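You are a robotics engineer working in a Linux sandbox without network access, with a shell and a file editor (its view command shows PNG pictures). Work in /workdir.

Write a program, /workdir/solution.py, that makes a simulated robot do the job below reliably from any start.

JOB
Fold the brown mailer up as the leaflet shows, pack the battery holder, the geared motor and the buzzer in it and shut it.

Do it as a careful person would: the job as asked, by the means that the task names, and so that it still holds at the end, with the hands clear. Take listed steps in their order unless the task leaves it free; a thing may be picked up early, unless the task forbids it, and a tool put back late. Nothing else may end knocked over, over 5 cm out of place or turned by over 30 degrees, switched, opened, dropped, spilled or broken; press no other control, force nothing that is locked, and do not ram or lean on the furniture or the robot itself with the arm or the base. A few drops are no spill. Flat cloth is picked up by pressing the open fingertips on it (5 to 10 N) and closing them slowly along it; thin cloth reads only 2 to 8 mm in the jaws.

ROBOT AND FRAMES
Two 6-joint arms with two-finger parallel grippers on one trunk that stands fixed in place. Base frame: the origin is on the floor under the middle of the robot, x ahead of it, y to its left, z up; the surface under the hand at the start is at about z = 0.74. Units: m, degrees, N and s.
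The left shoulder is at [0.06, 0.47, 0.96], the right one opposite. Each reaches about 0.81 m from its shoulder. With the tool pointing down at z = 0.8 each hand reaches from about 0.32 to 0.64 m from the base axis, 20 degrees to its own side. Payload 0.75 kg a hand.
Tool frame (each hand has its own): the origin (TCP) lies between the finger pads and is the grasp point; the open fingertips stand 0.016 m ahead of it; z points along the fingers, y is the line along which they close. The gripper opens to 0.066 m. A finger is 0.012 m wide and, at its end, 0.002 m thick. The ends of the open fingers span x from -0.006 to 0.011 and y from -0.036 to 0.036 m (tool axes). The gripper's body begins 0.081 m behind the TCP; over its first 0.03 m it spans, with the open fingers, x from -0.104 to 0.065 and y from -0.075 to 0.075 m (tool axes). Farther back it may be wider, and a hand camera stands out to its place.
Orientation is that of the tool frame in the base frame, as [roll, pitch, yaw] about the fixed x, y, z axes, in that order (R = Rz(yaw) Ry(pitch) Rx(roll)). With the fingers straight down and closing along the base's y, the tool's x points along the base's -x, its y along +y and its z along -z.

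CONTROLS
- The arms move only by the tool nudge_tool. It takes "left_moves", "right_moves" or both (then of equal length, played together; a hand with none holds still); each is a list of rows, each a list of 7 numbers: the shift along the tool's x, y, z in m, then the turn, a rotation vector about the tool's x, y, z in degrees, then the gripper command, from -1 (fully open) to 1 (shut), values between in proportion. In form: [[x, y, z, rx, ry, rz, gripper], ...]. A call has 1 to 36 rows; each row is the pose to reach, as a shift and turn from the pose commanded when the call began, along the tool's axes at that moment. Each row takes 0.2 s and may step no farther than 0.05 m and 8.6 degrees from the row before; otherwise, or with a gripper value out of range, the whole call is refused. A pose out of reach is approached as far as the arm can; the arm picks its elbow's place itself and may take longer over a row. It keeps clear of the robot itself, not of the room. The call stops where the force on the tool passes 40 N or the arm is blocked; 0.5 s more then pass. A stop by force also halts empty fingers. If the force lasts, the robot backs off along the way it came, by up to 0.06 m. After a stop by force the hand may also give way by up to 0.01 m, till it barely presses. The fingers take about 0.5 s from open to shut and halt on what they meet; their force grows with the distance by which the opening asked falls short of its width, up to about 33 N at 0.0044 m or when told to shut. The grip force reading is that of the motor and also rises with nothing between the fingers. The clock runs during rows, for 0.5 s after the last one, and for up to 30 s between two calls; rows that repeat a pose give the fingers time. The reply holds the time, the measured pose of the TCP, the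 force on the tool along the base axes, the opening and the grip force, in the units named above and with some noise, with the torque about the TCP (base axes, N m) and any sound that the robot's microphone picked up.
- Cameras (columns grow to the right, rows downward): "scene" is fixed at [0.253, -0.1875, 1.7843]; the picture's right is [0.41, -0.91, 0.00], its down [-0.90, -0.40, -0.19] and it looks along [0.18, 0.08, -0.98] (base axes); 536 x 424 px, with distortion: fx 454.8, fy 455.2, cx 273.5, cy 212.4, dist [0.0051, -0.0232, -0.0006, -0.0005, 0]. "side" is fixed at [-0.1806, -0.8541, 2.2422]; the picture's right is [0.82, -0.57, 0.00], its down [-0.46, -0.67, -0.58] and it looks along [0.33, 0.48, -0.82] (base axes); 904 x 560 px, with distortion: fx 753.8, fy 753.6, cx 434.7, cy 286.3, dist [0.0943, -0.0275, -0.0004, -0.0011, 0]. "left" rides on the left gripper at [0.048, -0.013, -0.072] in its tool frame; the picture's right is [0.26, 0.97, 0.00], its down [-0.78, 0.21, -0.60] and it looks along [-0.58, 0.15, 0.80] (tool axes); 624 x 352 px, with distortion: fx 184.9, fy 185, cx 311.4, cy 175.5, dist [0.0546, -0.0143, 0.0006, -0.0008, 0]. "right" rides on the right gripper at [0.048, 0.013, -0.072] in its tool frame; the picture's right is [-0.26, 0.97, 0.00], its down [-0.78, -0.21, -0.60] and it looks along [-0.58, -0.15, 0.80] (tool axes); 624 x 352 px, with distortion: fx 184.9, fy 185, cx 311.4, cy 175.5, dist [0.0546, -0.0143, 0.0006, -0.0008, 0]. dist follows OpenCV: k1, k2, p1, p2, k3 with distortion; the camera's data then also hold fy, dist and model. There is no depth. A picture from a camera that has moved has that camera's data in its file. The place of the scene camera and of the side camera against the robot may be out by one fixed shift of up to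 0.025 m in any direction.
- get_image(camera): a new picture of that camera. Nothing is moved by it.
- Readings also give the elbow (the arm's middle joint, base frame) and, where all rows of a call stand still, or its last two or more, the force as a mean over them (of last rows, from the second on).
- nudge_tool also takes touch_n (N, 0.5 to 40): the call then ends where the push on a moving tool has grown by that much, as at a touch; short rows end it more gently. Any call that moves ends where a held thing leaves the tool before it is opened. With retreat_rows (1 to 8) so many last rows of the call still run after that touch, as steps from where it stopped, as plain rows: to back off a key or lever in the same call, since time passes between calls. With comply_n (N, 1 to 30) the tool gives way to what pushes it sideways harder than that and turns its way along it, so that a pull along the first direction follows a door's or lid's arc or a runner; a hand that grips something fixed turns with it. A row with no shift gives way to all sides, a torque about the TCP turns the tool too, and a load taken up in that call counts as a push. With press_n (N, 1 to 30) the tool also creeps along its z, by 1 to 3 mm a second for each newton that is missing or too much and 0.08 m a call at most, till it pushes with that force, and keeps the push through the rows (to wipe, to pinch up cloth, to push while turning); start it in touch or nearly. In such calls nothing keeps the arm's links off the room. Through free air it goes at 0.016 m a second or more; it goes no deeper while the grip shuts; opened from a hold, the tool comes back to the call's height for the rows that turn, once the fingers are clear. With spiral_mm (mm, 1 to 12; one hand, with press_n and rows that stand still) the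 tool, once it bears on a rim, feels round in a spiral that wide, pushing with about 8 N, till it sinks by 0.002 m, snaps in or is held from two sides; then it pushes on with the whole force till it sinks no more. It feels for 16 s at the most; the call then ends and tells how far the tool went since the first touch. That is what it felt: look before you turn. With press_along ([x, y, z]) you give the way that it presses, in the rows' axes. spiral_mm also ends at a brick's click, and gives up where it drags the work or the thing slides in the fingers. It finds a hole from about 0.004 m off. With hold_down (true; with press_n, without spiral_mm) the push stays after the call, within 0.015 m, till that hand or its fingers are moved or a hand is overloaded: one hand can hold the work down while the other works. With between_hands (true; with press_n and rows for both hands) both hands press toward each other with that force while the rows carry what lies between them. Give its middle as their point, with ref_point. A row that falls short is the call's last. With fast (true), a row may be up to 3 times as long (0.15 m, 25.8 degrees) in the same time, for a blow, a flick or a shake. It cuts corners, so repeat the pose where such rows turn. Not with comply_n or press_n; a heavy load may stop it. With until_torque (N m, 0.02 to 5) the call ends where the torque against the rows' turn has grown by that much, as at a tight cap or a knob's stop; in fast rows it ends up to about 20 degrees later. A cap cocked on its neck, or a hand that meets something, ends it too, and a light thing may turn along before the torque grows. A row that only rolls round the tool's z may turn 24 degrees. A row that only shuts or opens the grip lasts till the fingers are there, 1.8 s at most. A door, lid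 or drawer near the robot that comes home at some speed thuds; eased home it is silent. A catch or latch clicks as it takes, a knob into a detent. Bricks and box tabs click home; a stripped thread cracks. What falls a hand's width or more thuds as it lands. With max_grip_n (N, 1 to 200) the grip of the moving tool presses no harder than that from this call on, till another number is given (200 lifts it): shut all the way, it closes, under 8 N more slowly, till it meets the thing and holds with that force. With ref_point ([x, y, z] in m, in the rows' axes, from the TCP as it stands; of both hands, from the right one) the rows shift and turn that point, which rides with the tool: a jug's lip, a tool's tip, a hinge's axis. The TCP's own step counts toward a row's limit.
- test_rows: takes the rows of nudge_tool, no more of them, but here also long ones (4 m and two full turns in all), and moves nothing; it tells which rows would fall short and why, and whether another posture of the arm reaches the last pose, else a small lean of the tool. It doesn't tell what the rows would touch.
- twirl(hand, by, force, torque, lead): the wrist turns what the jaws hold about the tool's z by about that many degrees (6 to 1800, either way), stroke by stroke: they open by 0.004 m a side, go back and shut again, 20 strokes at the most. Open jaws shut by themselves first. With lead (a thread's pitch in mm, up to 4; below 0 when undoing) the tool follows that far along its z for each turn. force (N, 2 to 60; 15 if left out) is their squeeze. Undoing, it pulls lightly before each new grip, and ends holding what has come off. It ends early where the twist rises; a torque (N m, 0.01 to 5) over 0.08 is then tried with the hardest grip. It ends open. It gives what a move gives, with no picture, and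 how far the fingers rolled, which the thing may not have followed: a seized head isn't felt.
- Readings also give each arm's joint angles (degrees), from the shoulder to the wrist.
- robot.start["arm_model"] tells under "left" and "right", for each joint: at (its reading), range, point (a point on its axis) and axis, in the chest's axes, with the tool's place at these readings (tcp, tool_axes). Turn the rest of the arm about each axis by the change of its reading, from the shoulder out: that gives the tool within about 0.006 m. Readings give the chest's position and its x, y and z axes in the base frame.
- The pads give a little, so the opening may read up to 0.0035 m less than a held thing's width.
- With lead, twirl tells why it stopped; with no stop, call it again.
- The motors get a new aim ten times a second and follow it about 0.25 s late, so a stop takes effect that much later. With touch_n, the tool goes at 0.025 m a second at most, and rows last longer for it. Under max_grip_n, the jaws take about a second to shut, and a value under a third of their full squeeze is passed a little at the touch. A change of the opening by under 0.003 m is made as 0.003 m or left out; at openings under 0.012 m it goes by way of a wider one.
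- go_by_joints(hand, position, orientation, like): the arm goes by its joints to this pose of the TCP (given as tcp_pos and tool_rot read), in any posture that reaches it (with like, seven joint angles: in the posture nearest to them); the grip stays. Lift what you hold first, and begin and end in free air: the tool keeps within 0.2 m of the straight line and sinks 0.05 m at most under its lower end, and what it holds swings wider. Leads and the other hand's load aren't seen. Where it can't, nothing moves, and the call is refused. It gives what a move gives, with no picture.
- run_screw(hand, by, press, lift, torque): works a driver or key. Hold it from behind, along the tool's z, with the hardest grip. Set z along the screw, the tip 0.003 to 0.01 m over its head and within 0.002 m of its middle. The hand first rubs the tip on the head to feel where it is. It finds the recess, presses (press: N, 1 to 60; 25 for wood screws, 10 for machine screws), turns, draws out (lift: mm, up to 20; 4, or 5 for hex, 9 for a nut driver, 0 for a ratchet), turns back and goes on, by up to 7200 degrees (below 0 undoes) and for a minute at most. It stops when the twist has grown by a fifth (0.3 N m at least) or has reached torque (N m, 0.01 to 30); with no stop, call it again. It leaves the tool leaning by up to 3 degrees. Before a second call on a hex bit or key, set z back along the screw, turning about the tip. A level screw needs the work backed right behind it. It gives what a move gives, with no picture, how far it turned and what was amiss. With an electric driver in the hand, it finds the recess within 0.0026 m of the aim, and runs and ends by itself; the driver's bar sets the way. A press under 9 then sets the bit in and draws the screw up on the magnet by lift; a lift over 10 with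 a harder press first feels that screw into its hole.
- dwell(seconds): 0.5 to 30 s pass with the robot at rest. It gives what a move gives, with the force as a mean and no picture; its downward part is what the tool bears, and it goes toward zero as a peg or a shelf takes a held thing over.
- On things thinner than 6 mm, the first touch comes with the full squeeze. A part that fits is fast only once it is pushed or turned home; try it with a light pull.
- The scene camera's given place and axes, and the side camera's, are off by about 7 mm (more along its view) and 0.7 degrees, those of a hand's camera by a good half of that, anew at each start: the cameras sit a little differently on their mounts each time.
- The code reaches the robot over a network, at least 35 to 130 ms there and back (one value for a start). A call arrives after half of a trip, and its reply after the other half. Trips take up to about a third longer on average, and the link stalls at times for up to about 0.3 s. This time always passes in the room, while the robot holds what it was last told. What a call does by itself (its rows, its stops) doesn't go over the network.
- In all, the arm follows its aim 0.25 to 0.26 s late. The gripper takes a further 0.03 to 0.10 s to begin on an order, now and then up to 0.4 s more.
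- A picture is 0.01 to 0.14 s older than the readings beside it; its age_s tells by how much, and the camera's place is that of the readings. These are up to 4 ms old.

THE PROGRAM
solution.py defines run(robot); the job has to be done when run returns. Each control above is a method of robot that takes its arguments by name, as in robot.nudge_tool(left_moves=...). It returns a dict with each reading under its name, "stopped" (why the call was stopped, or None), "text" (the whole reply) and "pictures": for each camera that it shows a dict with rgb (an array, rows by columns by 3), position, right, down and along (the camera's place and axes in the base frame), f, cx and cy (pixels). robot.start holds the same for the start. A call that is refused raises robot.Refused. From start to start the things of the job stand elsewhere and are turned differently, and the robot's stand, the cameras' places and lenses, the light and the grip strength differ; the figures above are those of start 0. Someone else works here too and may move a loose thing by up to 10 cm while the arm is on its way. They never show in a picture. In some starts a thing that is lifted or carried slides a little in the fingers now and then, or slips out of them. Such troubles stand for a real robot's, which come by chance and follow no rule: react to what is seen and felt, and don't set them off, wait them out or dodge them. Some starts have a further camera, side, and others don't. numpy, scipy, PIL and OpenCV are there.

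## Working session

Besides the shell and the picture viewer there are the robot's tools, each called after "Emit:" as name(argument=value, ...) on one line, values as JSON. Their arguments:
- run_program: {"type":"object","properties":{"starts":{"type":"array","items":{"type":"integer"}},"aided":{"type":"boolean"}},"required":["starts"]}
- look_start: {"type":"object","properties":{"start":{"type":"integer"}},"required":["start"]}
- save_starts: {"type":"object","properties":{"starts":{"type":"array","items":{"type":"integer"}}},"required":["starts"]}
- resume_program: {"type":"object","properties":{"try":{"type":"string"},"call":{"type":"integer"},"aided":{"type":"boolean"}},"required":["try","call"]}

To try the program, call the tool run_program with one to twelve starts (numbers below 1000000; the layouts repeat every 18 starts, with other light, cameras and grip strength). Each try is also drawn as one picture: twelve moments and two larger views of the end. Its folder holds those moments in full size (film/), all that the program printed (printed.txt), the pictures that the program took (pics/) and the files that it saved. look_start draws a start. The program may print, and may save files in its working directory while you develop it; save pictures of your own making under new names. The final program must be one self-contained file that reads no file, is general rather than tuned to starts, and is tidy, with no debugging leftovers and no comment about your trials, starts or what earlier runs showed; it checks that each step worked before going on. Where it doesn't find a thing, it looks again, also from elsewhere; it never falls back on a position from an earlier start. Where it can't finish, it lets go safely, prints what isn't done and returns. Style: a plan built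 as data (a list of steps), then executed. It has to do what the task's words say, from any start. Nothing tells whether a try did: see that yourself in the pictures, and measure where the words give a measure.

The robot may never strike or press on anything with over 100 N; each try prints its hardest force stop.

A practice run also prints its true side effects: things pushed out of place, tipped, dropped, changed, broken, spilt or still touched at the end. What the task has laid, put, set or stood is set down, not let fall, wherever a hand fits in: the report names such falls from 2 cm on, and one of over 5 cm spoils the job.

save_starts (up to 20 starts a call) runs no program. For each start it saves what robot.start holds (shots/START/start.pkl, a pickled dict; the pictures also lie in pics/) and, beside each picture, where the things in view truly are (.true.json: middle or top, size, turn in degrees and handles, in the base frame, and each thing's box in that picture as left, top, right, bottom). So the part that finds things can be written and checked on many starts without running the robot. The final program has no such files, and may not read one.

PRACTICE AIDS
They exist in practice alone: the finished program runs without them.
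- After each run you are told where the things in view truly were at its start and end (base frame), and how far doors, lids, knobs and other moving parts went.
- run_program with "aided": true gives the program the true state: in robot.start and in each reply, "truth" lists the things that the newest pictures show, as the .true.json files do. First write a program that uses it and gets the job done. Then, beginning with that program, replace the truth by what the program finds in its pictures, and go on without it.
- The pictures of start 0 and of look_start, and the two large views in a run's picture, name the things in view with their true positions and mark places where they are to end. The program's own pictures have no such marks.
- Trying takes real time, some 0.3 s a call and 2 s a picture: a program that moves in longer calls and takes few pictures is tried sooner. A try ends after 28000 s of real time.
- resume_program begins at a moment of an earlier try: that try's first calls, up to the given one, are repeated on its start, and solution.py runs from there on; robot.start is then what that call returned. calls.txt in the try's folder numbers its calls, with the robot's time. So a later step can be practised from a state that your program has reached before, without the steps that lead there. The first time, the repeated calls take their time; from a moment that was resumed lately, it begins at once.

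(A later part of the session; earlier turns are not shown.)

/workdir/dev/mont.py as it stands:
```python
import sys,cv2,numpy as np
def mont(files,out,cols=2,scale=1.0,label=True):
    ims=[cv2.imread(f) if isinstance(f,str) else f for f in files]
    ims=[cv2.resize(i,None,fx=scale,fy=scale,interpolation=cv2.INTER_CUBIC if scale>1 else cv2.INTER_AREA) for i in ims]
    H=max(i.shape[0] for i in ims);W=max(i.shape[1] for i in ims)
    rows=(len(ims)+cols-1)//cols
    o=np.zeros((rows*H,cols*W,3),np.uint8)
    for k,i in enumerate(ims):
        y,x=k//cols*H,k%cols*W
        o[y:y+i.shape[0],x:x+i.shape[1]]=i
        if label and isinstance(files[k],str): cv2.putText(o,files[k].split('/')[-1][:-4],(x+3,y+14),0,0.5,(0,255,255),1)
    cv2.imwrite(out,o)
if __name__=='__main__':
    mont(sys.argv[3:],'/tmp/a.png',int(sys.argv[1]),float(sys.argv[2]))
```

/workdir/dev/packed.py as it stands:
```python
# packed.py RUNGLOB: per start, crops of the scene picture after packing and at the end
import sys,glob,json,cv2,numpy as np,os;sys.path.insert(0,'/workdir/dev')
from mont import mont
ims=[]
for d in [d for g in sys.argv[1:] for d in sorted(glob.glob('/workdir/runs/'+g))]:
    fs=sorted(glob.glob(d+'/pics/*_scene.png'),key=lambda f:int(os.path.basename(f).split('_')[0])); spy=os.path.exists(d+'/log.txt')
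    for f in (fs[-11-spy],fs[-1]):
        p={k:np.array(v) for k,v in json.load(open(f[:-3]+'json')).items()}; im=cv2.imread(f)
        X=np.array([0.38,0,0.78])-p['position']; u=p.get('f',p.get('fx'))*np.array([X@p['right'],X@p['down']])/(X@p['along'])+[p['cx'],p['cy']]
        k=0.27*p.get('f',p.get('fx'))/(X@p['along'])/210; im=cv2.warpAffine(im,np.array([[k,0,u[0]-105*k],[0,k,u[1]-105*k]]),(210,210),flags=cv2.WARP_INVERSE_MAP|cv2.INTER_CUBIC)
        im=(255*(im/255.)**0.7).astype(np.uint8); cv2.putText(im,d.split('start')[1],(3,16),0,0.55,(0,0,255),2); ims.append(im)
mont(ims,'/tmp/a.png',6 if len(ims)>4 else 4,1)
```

View /tmp/a.png

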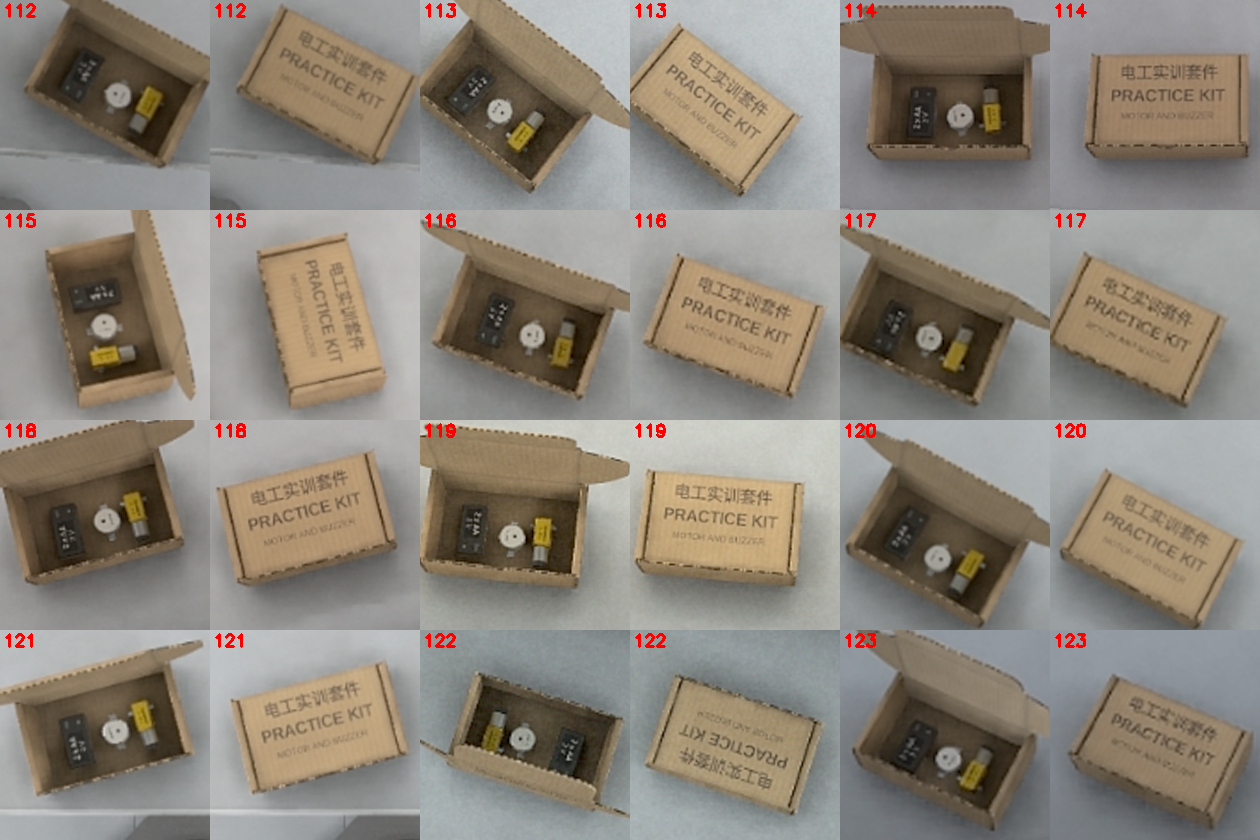

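View /workdir/runs/078_start117/film.png

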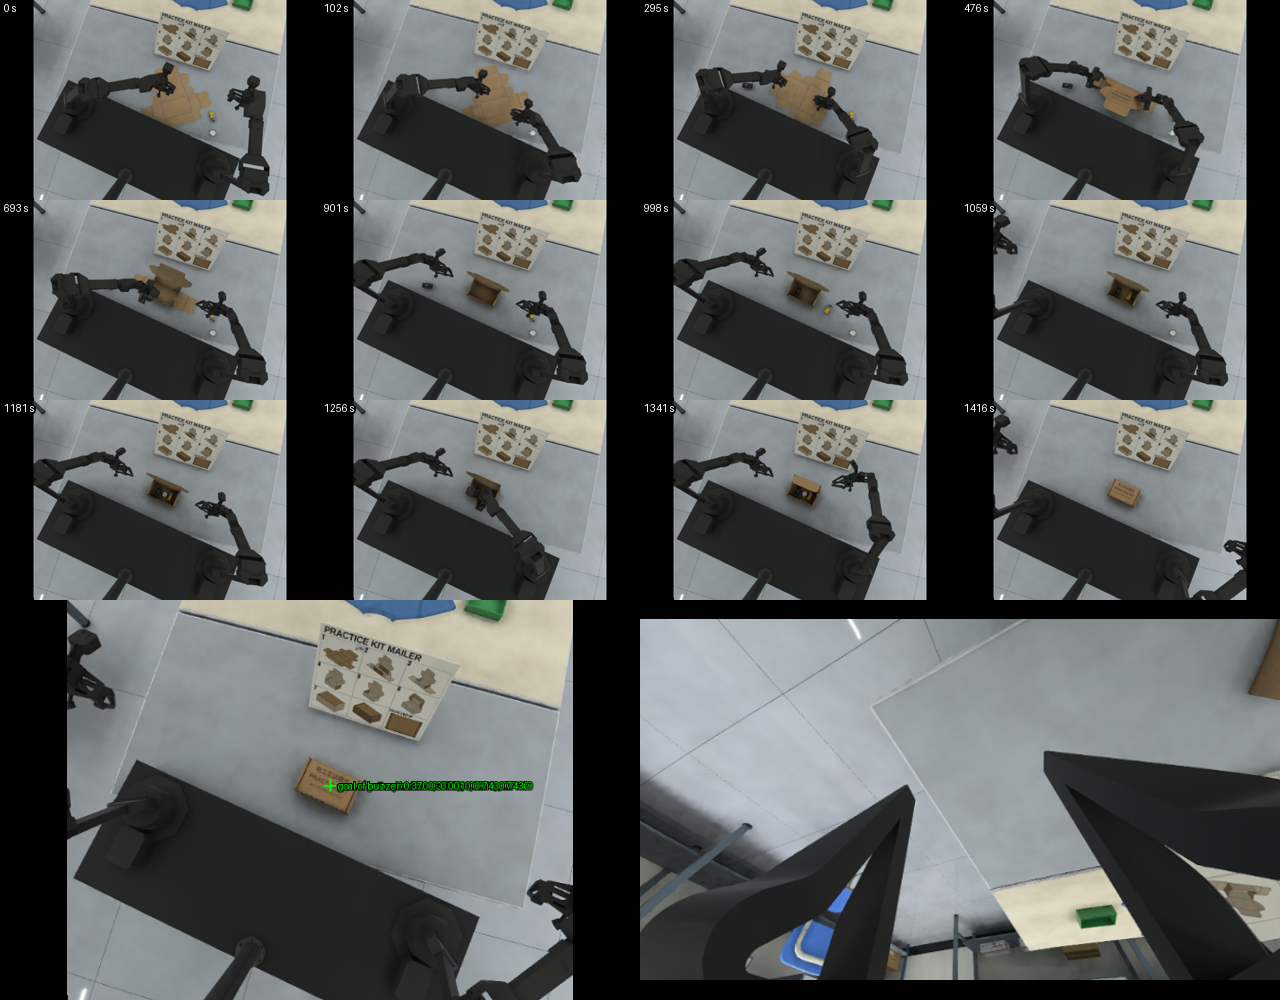

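Emit:
run_program(starts=[124,125,126,127,128,129])

```text
start 124: the program ran to its end; ended at 1372 s after 515 calls; force stops 0; side effects: none; picture: runs/079_start124/film.png
truly, at the start (base frame, m): brown mailer middle [0.32, -0.094, 0.741], turned -108.0 degrees; battery holder middle [0.427, 0.283, 0.749], turned -163.0 degrees; brown mailer inside top [0.323, -0.096, 0.743], turned -108.0 degrees; geared motor middle [0.38, -0.404, 0.749], turned -116.0 degrees; buzzer middle [0.417, -0.324, 0.748], turned 146.0 degrees; brown mailer right back ear middle [0.368, -0.238, 0.741], turned to 0.0 degrees (shut 90.0, open 0.0); brown mailer right outer wall middle [0.278, -0.22, 0.741], turned to -0.0 degrees (shut 90.0, open 0.0); brown mailer right wall top middle [0.266, -0.256, 0.741], turned to 0.0 degrees (shut 90.0, open 0.0); brown mailer right inner wall middle [0.254, -0.29, 0.741], turned to 0.0 degrees (shut 90.0, open 0.0); brown mailer right lid wing middle [0.459, -0.259, 0.741], turned to 0.0 degrees (shut 90.0, open 0.0); brown mailer left front ear middle [0.271, 0.05, 0.741], turned to -0.0 degrees (shut 90.0, open 0.0); brown mailer back wall middle [0.408, -0.124, 0.741], turned to -0.0 degrees (shut 90.0, open 0.0); brown mailer left outer wall middle [0.361, 0.031, 0.741], turned to -0.0 degrees (shut 90.0, open 0.0); brown mailer right front ear middle [0.194, -0.181, 0.741], turned to -0.0 degrees (shut 90.0, open 0.0); brown mailer left wall top middle [0.373, 0.067, 0.741], turned to 0.0 degrees (shut 90.0, open 0.0); brown mailer left inner wall middle [0.385, 0.102, 0.741], turned to 0.0 degrees (shut 90.0, open 0.0)
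truly, at the end (base frame, m): brown mailer middle [0.369, -0.003, 0.741], turned -90.0 degrees; battery holder middle [0.365, 0.042, 0.752], turned 178.0 degrees; brown mailer inside top [0.373, -0.003, 0.743], turned -90.0 degrees; geared motor middle [0.365, -0.052, 0.752], turned 2.0 degrees; buzzer middle [0.363, -0.01, 0.751], turned -175.0 degrees
truly, parts that move: brown mailer right back ear turns from 90 (shut) to 0 (open) degrees: 0 at the start, -13 to 151.5 on the way, 89.5 at the end; brown mailer right outer wall turns from 90 (shut) to 0 (open) degrees: -0 at the start, -0.7 to 90.5 on the way, 89.6 at the end; brown mailer right wall top turns from 90 (shut) to 0 (open) degrees: 0 at the start, 0 to 100.2 on the way, 87.1 at the end; brown mailer right inner wall turns from 90 (shut) to 0 (open) degrees: 0 at the start, 0 to 110.9 on the way, 92.3 at the end; brown mailer right lid wing turns from 90 (shut) to 0 (open) degrees: 0 at the start, 0 to 152.6 on the way, 91 at the end; brown mailer left front ear turns from 90 (shut) to 0 (open) degrees: -0 at the start, -27.5 to 157.8 on the way, 89.5 at the end; brown mailer back wall turns from 90 (shut) to 0 (open) degrees: -0 at the start, -0.1 to 101.8 on the way, 91.1 at the end; brown mailer left outer wall turns from 90 (shut) to 0 (open) degrees: -0 at the start, -0.1 to 90.5 on the way, 89.6 at the end
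fold the right side and lock it: the tabs did not click home
The mailer is packed and shut.

start 125: the program ran to its end; ended at 1153 s after 437 calls; force stops 0; side effects: none; picture: runs/079_start125/film.png
truly, at the start (base frame, m): brown mailer middle [0.341, -0.014, 0.741], turned -65.0 degrees; battery holder middle [0.377, 0.341, 0.749], turned -18.0 degrees; brown mailer inside top [0.344, -0.013, 0.743], turned -65.0 degrees; geared motor middle [0.48, -0.381, 0.749], turned 14.0 degrees; buzzer middle [0.583, -0.15, 0.748], turned -78.0 degrees; brown mailer left back ear middle [0.373, 0.134, 0.741], turned to 0.0 degrees (shut 90.0, open 0.0); brown mailer left lid wing middle [0.462, 0.165, 0.741], turned to 0.0 degrees (shut 90.0, open 0.0); brown mailer back wall middle [0.425, 0.025, 0.741], turned to -0.0 degrees (shut 90.0, open 0.0); brown mailer left outer wall middle [0.285, 0.106, 0.741], turned to -0.0 degrees (shut 90.0, open 0.0); brown mailer lid middle [0.508, 0.063, 0.741], turned to -0.0 degrees (shut 90.0, open 0.0); brown mailer left wall top middle [0.27, 0.14, 0.741], turned to 0.0 degrees (shut 90.0, open 0.0); brown mailer left inner wall middle [0.254, 0.174, 0.741], turned to 0.0 degrees (shut 90.0, open 0.0); brown mailer tuck flap middle [0.588, 0.099, 0.741], turned to -0.0 degrees (shut 90.0, open 0.0); brown mailer left front ear middle [0.207, 0.058, 0.741], turned to -0.0 degrees (shut 90.0, open 0.0); brown mailer right back ear middle [0.474, -0.086, 0.741], turned to 0.0 degrees (shut 90.0, open 0.0); brown mailer front wall middle [0.256, -0.053, 0.741], turned to 0.0 degrees (shut 90.0, open 0.0)
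truly, at the end (base frame, m): brown mailer middle [0.37, -0.001, 0.741], turned -91.0 degrees; battery holder middle [0.364, 0.047, 0.752], turned -178.0 degrees; brown mailer inside top [0.374, -0.001, 0.743], turned -91.0 degrees; geared motor middle [0.363, -0.05, 0.752], turned -179.0 degrees; buzzer middle [0.368, -0.009, 0.751], turned 10.0 degrees
truly, parts that move: brown mailer left back ear turns from 90 (shut) to 0 (open) degrees: 0 at the start, -12.8 to 150.7 on the way, 89.5 at the end; brown mailer left lid wing turns from 90 (shut) to 0 (open) degrees: 0 at the start, 0 to 151 on the way, 90.3 at the end; brown mailer back wall turns from 90 (shut) to 0 (open) degrees: -0 at the start, -0 to 100.8 on the way, 91.1 at the end; brown mailer left outer wall turns from 90 (shut) to 0 (open) degrees: -0 at the start, -0 to 90.4 on the way, 89.6 at the end; brown mailer lid turns from 90 (shut) to 0 (open) degrees: -0 at the start, -4.8 to 91.2 on the way, 91.2 at the end; brown mailer left wall top turns from 90 (shut) to 0 (open) degrees: 0 at the start, 0 to 99.5 on the way, 93.6 at the end; brown mailer left inner wall turns from 90 (shut) to 0 (open) degrees: 0 at the start, -0.1 to 108.1 on the way, 85.8 at the end; brown mailer tuck flap turns from 90 (shut) to 0 (open) degrees: -0 at the start, -0 to 119.1 on the way, 88.4 at the end
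The mailer is packed and shut.

start 126: the program ran to its end; ended at 1206 s after 460 calls; force stops 0; side effects: none; picture: runs/079_start126/film.png
truly, at the start (base frame, m): brown mailer middle [0.363, -0.165, 0.741], turned -105.0 degrees; battery holder middle [0.364, 0.275, 0.749], turned 40.0 degrees; brown mailer inside top [0.367, -0.166, 0.743], turned -105.0 degrees; geared motor middle [0.429, -0.391, 0.749], turned -167.0 degrees; buzzer middle [0.492, -0.462, 0.748], turned -21.0 degrees; brown mailer right back ear middle [0.421, -0.305, 0.741], turned to 0.0 degrees (shut 90.0, open 0.0); brown mailer right lid wing middle [0.513, -0.32, 0.741], turned to 0.0 degrees (shut 90.0, open 0.0); brown mailer right inner wall middle [0.311, -0.365, 0.741], turned to 0.0 degrees (shut 90.0, open 0.0); brown mailer right wall top middle [0.32, -0.329, 0.741], turned to 0.0 degrees (shut 90.0, open 0.0); brown mailer right outer wall middle [0.329, -0.293, 0.741], turned to -0.0 degrees (shut 90.0, open 0.0); brown mailer left front ear middle [0.305, -0.024, 0.741], turned to -0.0 degrees (shut 90.0, open 0.0); brown mailer left outer wall middle [0.396, -0.036, 0.741], turned to -0.0 degrees (shut 90.0, open 0.0); brown mailer left wall top middle [0.406, 0.0, 0.741], turned to 0.0 degrees (shut 90.0, open 0.0); brown mailer back wall middle [0.453, -0.188, 0.741], turned to -0.0 degrees (shut 90.0, open 0.0); brown mailer left inner wall middle [0.415, 0.035, 0.741], turned to 0.0 degrees (shut 90.0, open 0.0); brown mailer lid middle [0.541, -0.211, 0.741], turned to -0.0 degrees (shut 90.0, open 0.0)
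truly, at the end (base frame, m): brown mailer middle [0.365, -0.001, 0.741], turned -90.0 degrees; battery holder middle [0.364, 0.047, 0.752], turned 1.0 degrees; brown mailer inside top [0.369, -0.001, 0.743], turned -90.0 degrees; geared motor middle [0.368, -0.049, 0.752], turned 6.0 degrees; buzzer middle [0.358, -0.006, 0.751], turned -177.0 degrees
truly, parts that move: brown mailer right back ear turns from 90 (shut) to 0 (open) degrees: 0 at the start, -14 to 150.6 on the way, 89.5 at the end; brown mailer right lid wing turns from 90 (shut) to 0 (open) degrees: 0 at the start, 0 to 150.4 on the way, 89.9 at the end; brown mailer right inner wall turns from 90 (shut) to 0 (open) degrees: 0 at the start, 0 to 108.3 on the way, 85.8 at the end; brown mailer right wall top turns from 90 (shut) to 0 (open) degrees: 0 at the start, 0 to 99.1 on the way, 93.6 at the end; brown mailer right outer wall turns from 90 (shut) to 0 (open) degrees: -0 at the start, -0 to 90.5 on the way, 89.6 at the end; brown mailer left front ear turns from 90 (shut) to 0 (open) degrees: -0 at the start, -27.9 to 159.6 on the way, 89.5 at the end; brown mailer left outer wall turns from 90 (shut) to 0 (open) degrees: -0 at the start, -0.1 to 90.5 on the way, 89.6 at the end; brown mailer left wall top turns from 90 (shut) to 0 (open) degrees: 0 at the start, 0 to 99.3 on the way, 93.8 at the end
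make room for folding: the battery holder is no longer where it was
The mailer is packed and shut.

start 127: the program ran to its end; ended at 1186 s after 455 calls; force stops 0; side effects: none; picture: runs/079_start127/film.png
truly, at the start (base frame, m): brown mailer middle [0.433, -0.152, 0.741], turned -132.0 degrees; battery holder middle [0.513, 0.189, 0.749], turned 51.0 degrees; brown mailer inside top [0.436, -0.154, 0.743], turned -132.0 degrees; geared motor middle [0.265, -0.38, 0.749], turned -34.0 degrees; buzzer middle [0.427, -0.444, 0.748], turned 134.0 degrees; brown mailer right inner wall middle [0.296, -0.306, 0.741], turned to 0.0 degrees (shut 90.0, open 0.0); brown mailer right wall top middle [0.32, -0.278, 0.741], turned to 0.0 degrees (shut 90.0, open 0.0); brown mailer right outer wall middle [0.345, -0.25, 0.741], turned to -0.0 degrees (shut 90.0, open 0.0); brown mailer front wall middle [0.364, -0.09, 0.741], turned to 0.0 degrees (shut 90.0, open 0.0); brown mailer right back ear middle [0.421, -0.303, 0.741], turned to 0.0 degrees (shut 90.0, open 0.0); brown mailer left front ear middle [0.446, 0.0, 0.741], turned to -0.0 degrees (shut 90.0, open 0.0); brown mailer right front ear middle [0.284, -0.181, 0.741], turned to -0.0 degrees (shut 90.0, open 0.0); brown mailer right lid wing middle [0.496, -0.359, 0.741], turned to 0.0 degrees (shut 90.0, open 0.0); brown mailer back wall middle [0.503, -0.214, 0.741], turned to -0.0 degrees (shut 90.0, open 0.0); brown mailer left outer wall middle [0.522, -0.053, 0.741], turned to -0.0 degrees (shut 90.0, open 0.0); brown mailer left wall top middle [0.547, -0.025, 0.741], turned to 0.0 degrees (shut 90.0, open 0.0)
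truly, at the end (base frame, m): brown mailer middle [0.37, -0.005, 0.741], turned -95.0 degrees; battery holder middle [0.372, 0.043, 0.752], turned -3.0 degrees; brown mailer inside top [0.374, -0.005, 0.743], turned -95.0 degrees; geared motor middle [0.359, -0.046, 0.752], turned -3.0 degrees; buzzer middle [0.36, -0.005, 0.751], turned 175.0 degrees
truly, parts that move: brown mailer right inner wall turns from 90 (shut) to 0 (open) degrees: 0 at the start, 0 to 107.7 on the way, 87.7 at the end; brown mailer right wall top turns from 90 (shut) to 0 (open) degrees: 0 at the start, 0 to 98.7 on the way, 91.7 at the end; brown mailer right outer wall turns from 90 (shut) to 0 (open) degrees: -0 at the start, -0.1 to 90.4 on the way, 89.6 at the end; brown mailer front wall turns from 90 (shut) to 0 (open) degrees: 0 at the start, 0 to 144.9 on the way, 89.2 at the end; brown mailer right back ear turns from 90 (shut) to 0 (open) degrees: 0 at the start, -13.2 to 152.1 on the way, 89.5 at the end; brown mailer left front ear turns from 90 (shut) to 0 (open) degrees: -0 at the start, -23.5 to 160.8 on the way, 89.5 at the end; brown mailer right front ear turns from 90 (shut) to 0 (open) degrees: -0 at the start, -23.5 to 159.8 on the way, 89.5 at the end; brown mailer right lid wing turns from 90 (shut) to 0 (open) degrees: 0 at the start, 0 to 154.1 on the way, 92.1 at the end
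The mailer is packed and shut.

start 128: the program ran to its end; ended at 1171 s after 454 calls; force stops 0; side effects: none; picture: runs/079_start128/film.png
truly, at the start (base frame, m): brown mailer middle [0.313, -0.122, 0.741], turned -86.0 degrees; battery holder middle [0.471, 0.183, 0.749], turned 49.0 degrees; brown mailer inside top [0.317, -0.122, 0.743], turned -86.0 degrees; geared motor middle [0.493, -0.514, 0.749], turned -24.0 degrees; buzzer middle [0.276, -0.432, 0.748], turned -98.0 degrees; brown mailer left outer wall middle [0.304, 0.01, 0.741], turned to -0.0 degrees (shut 90.0, open 0.0); brown mailer left wall top middle [0.301, 0.047, 0.741], turned to 0.0 degrees (shut 90.0, open 0.0); brown mailer left front ear middle [0.213, -0.008, 0.741], turned to -0.0 degrees (shut 90.0, open 0.0); brown mailer left inner wall middle [0.299, 0.084, 0.741], turned to 0.0 degrees (shut 90.0, open 0.0); brown mailer left back ear middle [0.396, 0.005, 0.741], turned to 0.0 degrees (shut 90.0, open 0.0); brown mailer front wall middle [0.221, -0.129, 0.741], turned to 0.0 degrees (shut 90.0, open 0.0); brown mailer back wall middle [0.406, -0.116, 0.741], turned to -0.0 degrees (shut 90.0, open 0.0); brown mailer right inner wall middle [0.328, -0.328, 0.741], turned to 0.0 degrees (shut 90.0, open 0.0); brown mailer left lid wing middle [0.49, 0.003, 0.741], turned to 0.0 degrees (shut 90.0, open 0.0); brown mailer right wall top middle [0.325, -0.292, 0.741], turned to 0.0 degrees (shut 90.0, open 0.0); brown mailer lid middle [0.497, -0.109, 0.741], turned to -0.0 degrees (shut 90.0, open 0.0)
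truly, at the end (base frame, m): brown mailer middle [0.369, -0.007, 0.741], turned -92.0 degrees; battery holder middle [0.369, 0.039, 0.752], turned -1.0 degrees; brown mailer inside top [0.373, -0.008, 0.743], turned -92.0 degrees; geared motor middle [0.359, -0.053, 0.752], turned 179.0 degrees
truly, parts that move: brown mailer left outer wall turns from 90 (shut) to 0 (open) degrees: -0 at the start, -0.1 to 90.4 on the way, 89.6 at the end; brown mailer left wall top turns from 90 (shut) to 0 (open) degrees: 0 at the start, 0 to 99.3 on the way, 92.4 at the end; brown mailer left front ear turns from 90 (shut) to 0 (open) degrees: -0 at the start, -27 to 160 on the way, 89.5 at the end; brown mailer left inner wall turns from 90 (shut) to 0 (open) degrees: 0 at the start, -0.1 to 109.6 on the way, 87 at the end; brown mailer left back ear turns from 90 (shut) to 0 (open) degrees: 0 at the start, -13.2 to 151.3 on the way, 89.5 at the end; brown mailer front wall turns from 90 (shut) to 0 (open) degrees: 0 at the start, 0 to 146.1 on the way, 89.2 at the end; brown mailer back wall turns from 90 (shut) to 0 (open) degrees: -0 at the start, -0 to 101.4 on the way, 91.1 at the end; brown mailer right inner wall turns from 90 (shut) to 0 (open) degrees: 0 at the start, 0 to 104.7 on the way, 87 at the end
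The mailer is packed and shut.

start 129: the program ran to its end; ended at 1239 s after 474 calls; force stops 0; side effects: none; picture: runs/079_start129/film.png
truly, at the start (base frame, m): brown mailer middle [0.284, 0.008, 0.741], turned -112.0 degrees; battery holder middle [0.346, 0.39, 0.749], turned 79.0 degrees; brown mailer inside top [0.288, 0.006, 0.743], turned -112.0 degrees; geared motor middle [0.382, -0.286, 0.749], turned 140.0 degrees; buzzer middle [0.38, -0.401, 0.748], turned 24.0 degrees; brown mailer left outer wall middle [0.333, 0.131, 0.741], turned to -0.0 degrees (shut 90.0, open 0.0); brown mailer left back ear middle [0.414, 0.087, 0.741], turned to 0.0 degrees (shut 90.0, open 0.0); brown mailer left wall top middle [0.347, 0.166, 0.741], turned to 0.0 degrees (shut 90.0, open 0.0); brown mailer right lid wing middle [0.415, -0.165, 0.741], turned to 0.0 degrees (shut 90.0, open 0.0); brown mailer right back ear middle [0.325, -0.139, 0.741], turned to 0.0 degrees (shut 90.0, open 0.0); brown mailer left inner wall middle [0.36, 0.2, 0.741], turned to 0.0 degrees (shut 90.0, open 0.0); brown mailer back wall middle [0.371, -0.027, 0.741], turned to -0.0 degrees (shut 90.0, open 0.0); brown mailer left front ear middle [0.244, 0.154, 0.741], turned to -0.0 degrees (shut 90.0, open 0.0); brown mailer front wall middle [0.198, 0.042, 0.741], turned to 0.0 degrees (shut 90.0, open 0.0); brown mailer left lid wing middle [0.497, 0.044, 0.741], turned to 0.0 degrees (shut 90.0, open 0.0); brown mailer right wall top middle [0.222, -0.15, 0.741], turned to 0.0 degrees (shut 90.0, open 0.0)
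truly, at the end (base frame, m): brown mailer middle [0.372, -0.006, 0.741], turned -90.0 degrees; battery holder middle [0.369, 0.039, 0.752], turned 0.0 degrees; brown mailer inside top [0.376, -0.006, 0.743], turned -90.0 degrees; geared motor middle [0.362, -0.054, 0.752], turned -180.0 degrees; buzzer middle [0.365, -0.014, 0.751], turned 179.0 degrees
truly, parts that move: brown mailer left outer wall turns from 90 (shut) to 0 (open) degrees: -0 at the start, -0.2 to 90.4 on the way, 89.6 at the end; brown mailer left back ear turns from 90 (shut) to 0 (open) degrees: 0 at the start, -14.3 to 150.2 on the way, 89.5 at the end; brown mailer left wall top turns from 90 (shut) to 0 (open) degrees: 0 at the start, 0 to 99.3 on the way, 91.8 at the end; brown mailer right lid wing turns from 90 (shut) to 0 (open) degrees: 0 at the start, -0.3 to 152.4 on the way, 91.1 at the end; brown mailer right back ear turns from 90 (shut) to 0 (open) degrees: 0 at the start, -14.3 to 151.4 on the way, 89.5 at the end; brown mailer left inner wall turns from 90 (shut) to 0 (open) degrees: 0 at the start, 0 to 102.1 on the way, 87.5 at the end; brown mailer back wall turns from 90 (shut) to 0 (open) degrees: -0 at the start, -0 to 101 on the way, 91.1 at the end; brown mailer left front ear turns from 90 (shut) to 0 (open) degrees: -0 at the start, -26.9 to 160.4 on the way, 89.5 at the end
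The mailer is packed and shut.
```

```bash
cd /workdir && cmp solution.py dev/solution_078.py && echo same && grep -cE "pickle|open\(|truth" solution.py; python3 dev/packed.py '079_*'; for d in runs/078_* runs/079_*; do echo "$(basename $d): $(tr '\n' '|' < $d/printed.txt)"; done
```

```text
same
0
078_start112: pack the geared motor: the geared motor lies awkwardly|The mailer is packed and shut.|
078_start113: fold the right side and lock it: the tabs did not click home|The mailer is packed and shut.|
078_start114: fold the right side and lock it: the tabs did not click home|The mailer is packed and shut.|
078_start115: The mailer is packed and shut.|
078_start116: The mailer is packed and shut.|
078_start117: pack the geared motor: the right hand is empty|The mailer is packed and shut.|
078_start118: The mailer is packed and shut.|
078_start119: The mailer is packed and shut.|
078_start120: pack the geared motor: the geared motor lies awkwardly|The mailer is packed and shut.|
078_start121: The mailer is packed and shut.|
078_start122: The mailer is packed and shut.|
078_start123: The mailer is packed and shut.|
079_start124: fold the right side and lock it: the tabs did not click home|The mailer is packed and shut.|
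079_start125: The mailer is packed and shut.|
079_start126: make room for folding: the battery holder is no longer where it was|The mailer is packed and shut.|
079_start127: The mailer is packed and shut.|
079_start128: The mailer is packed and shut.|
079_start129: The mailer is packed and shut.|
```

View /tmp/a.png

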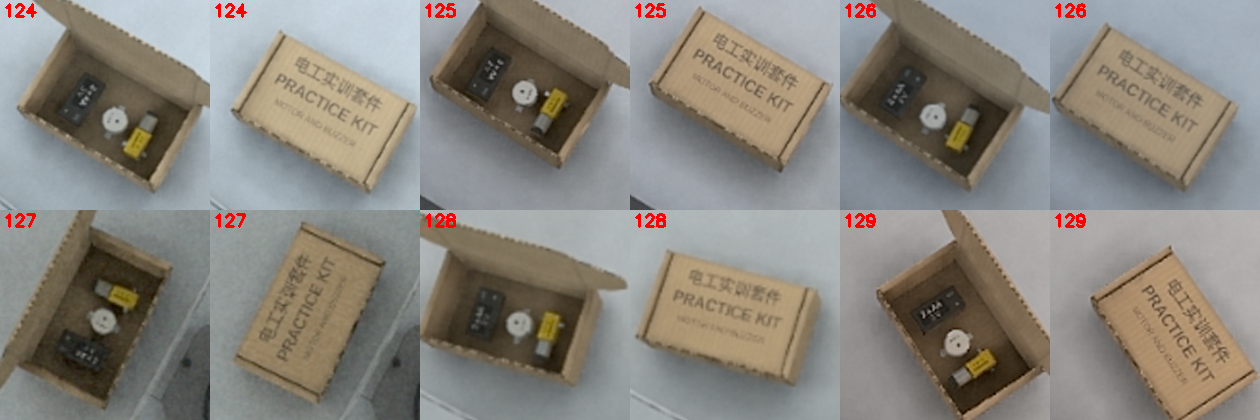

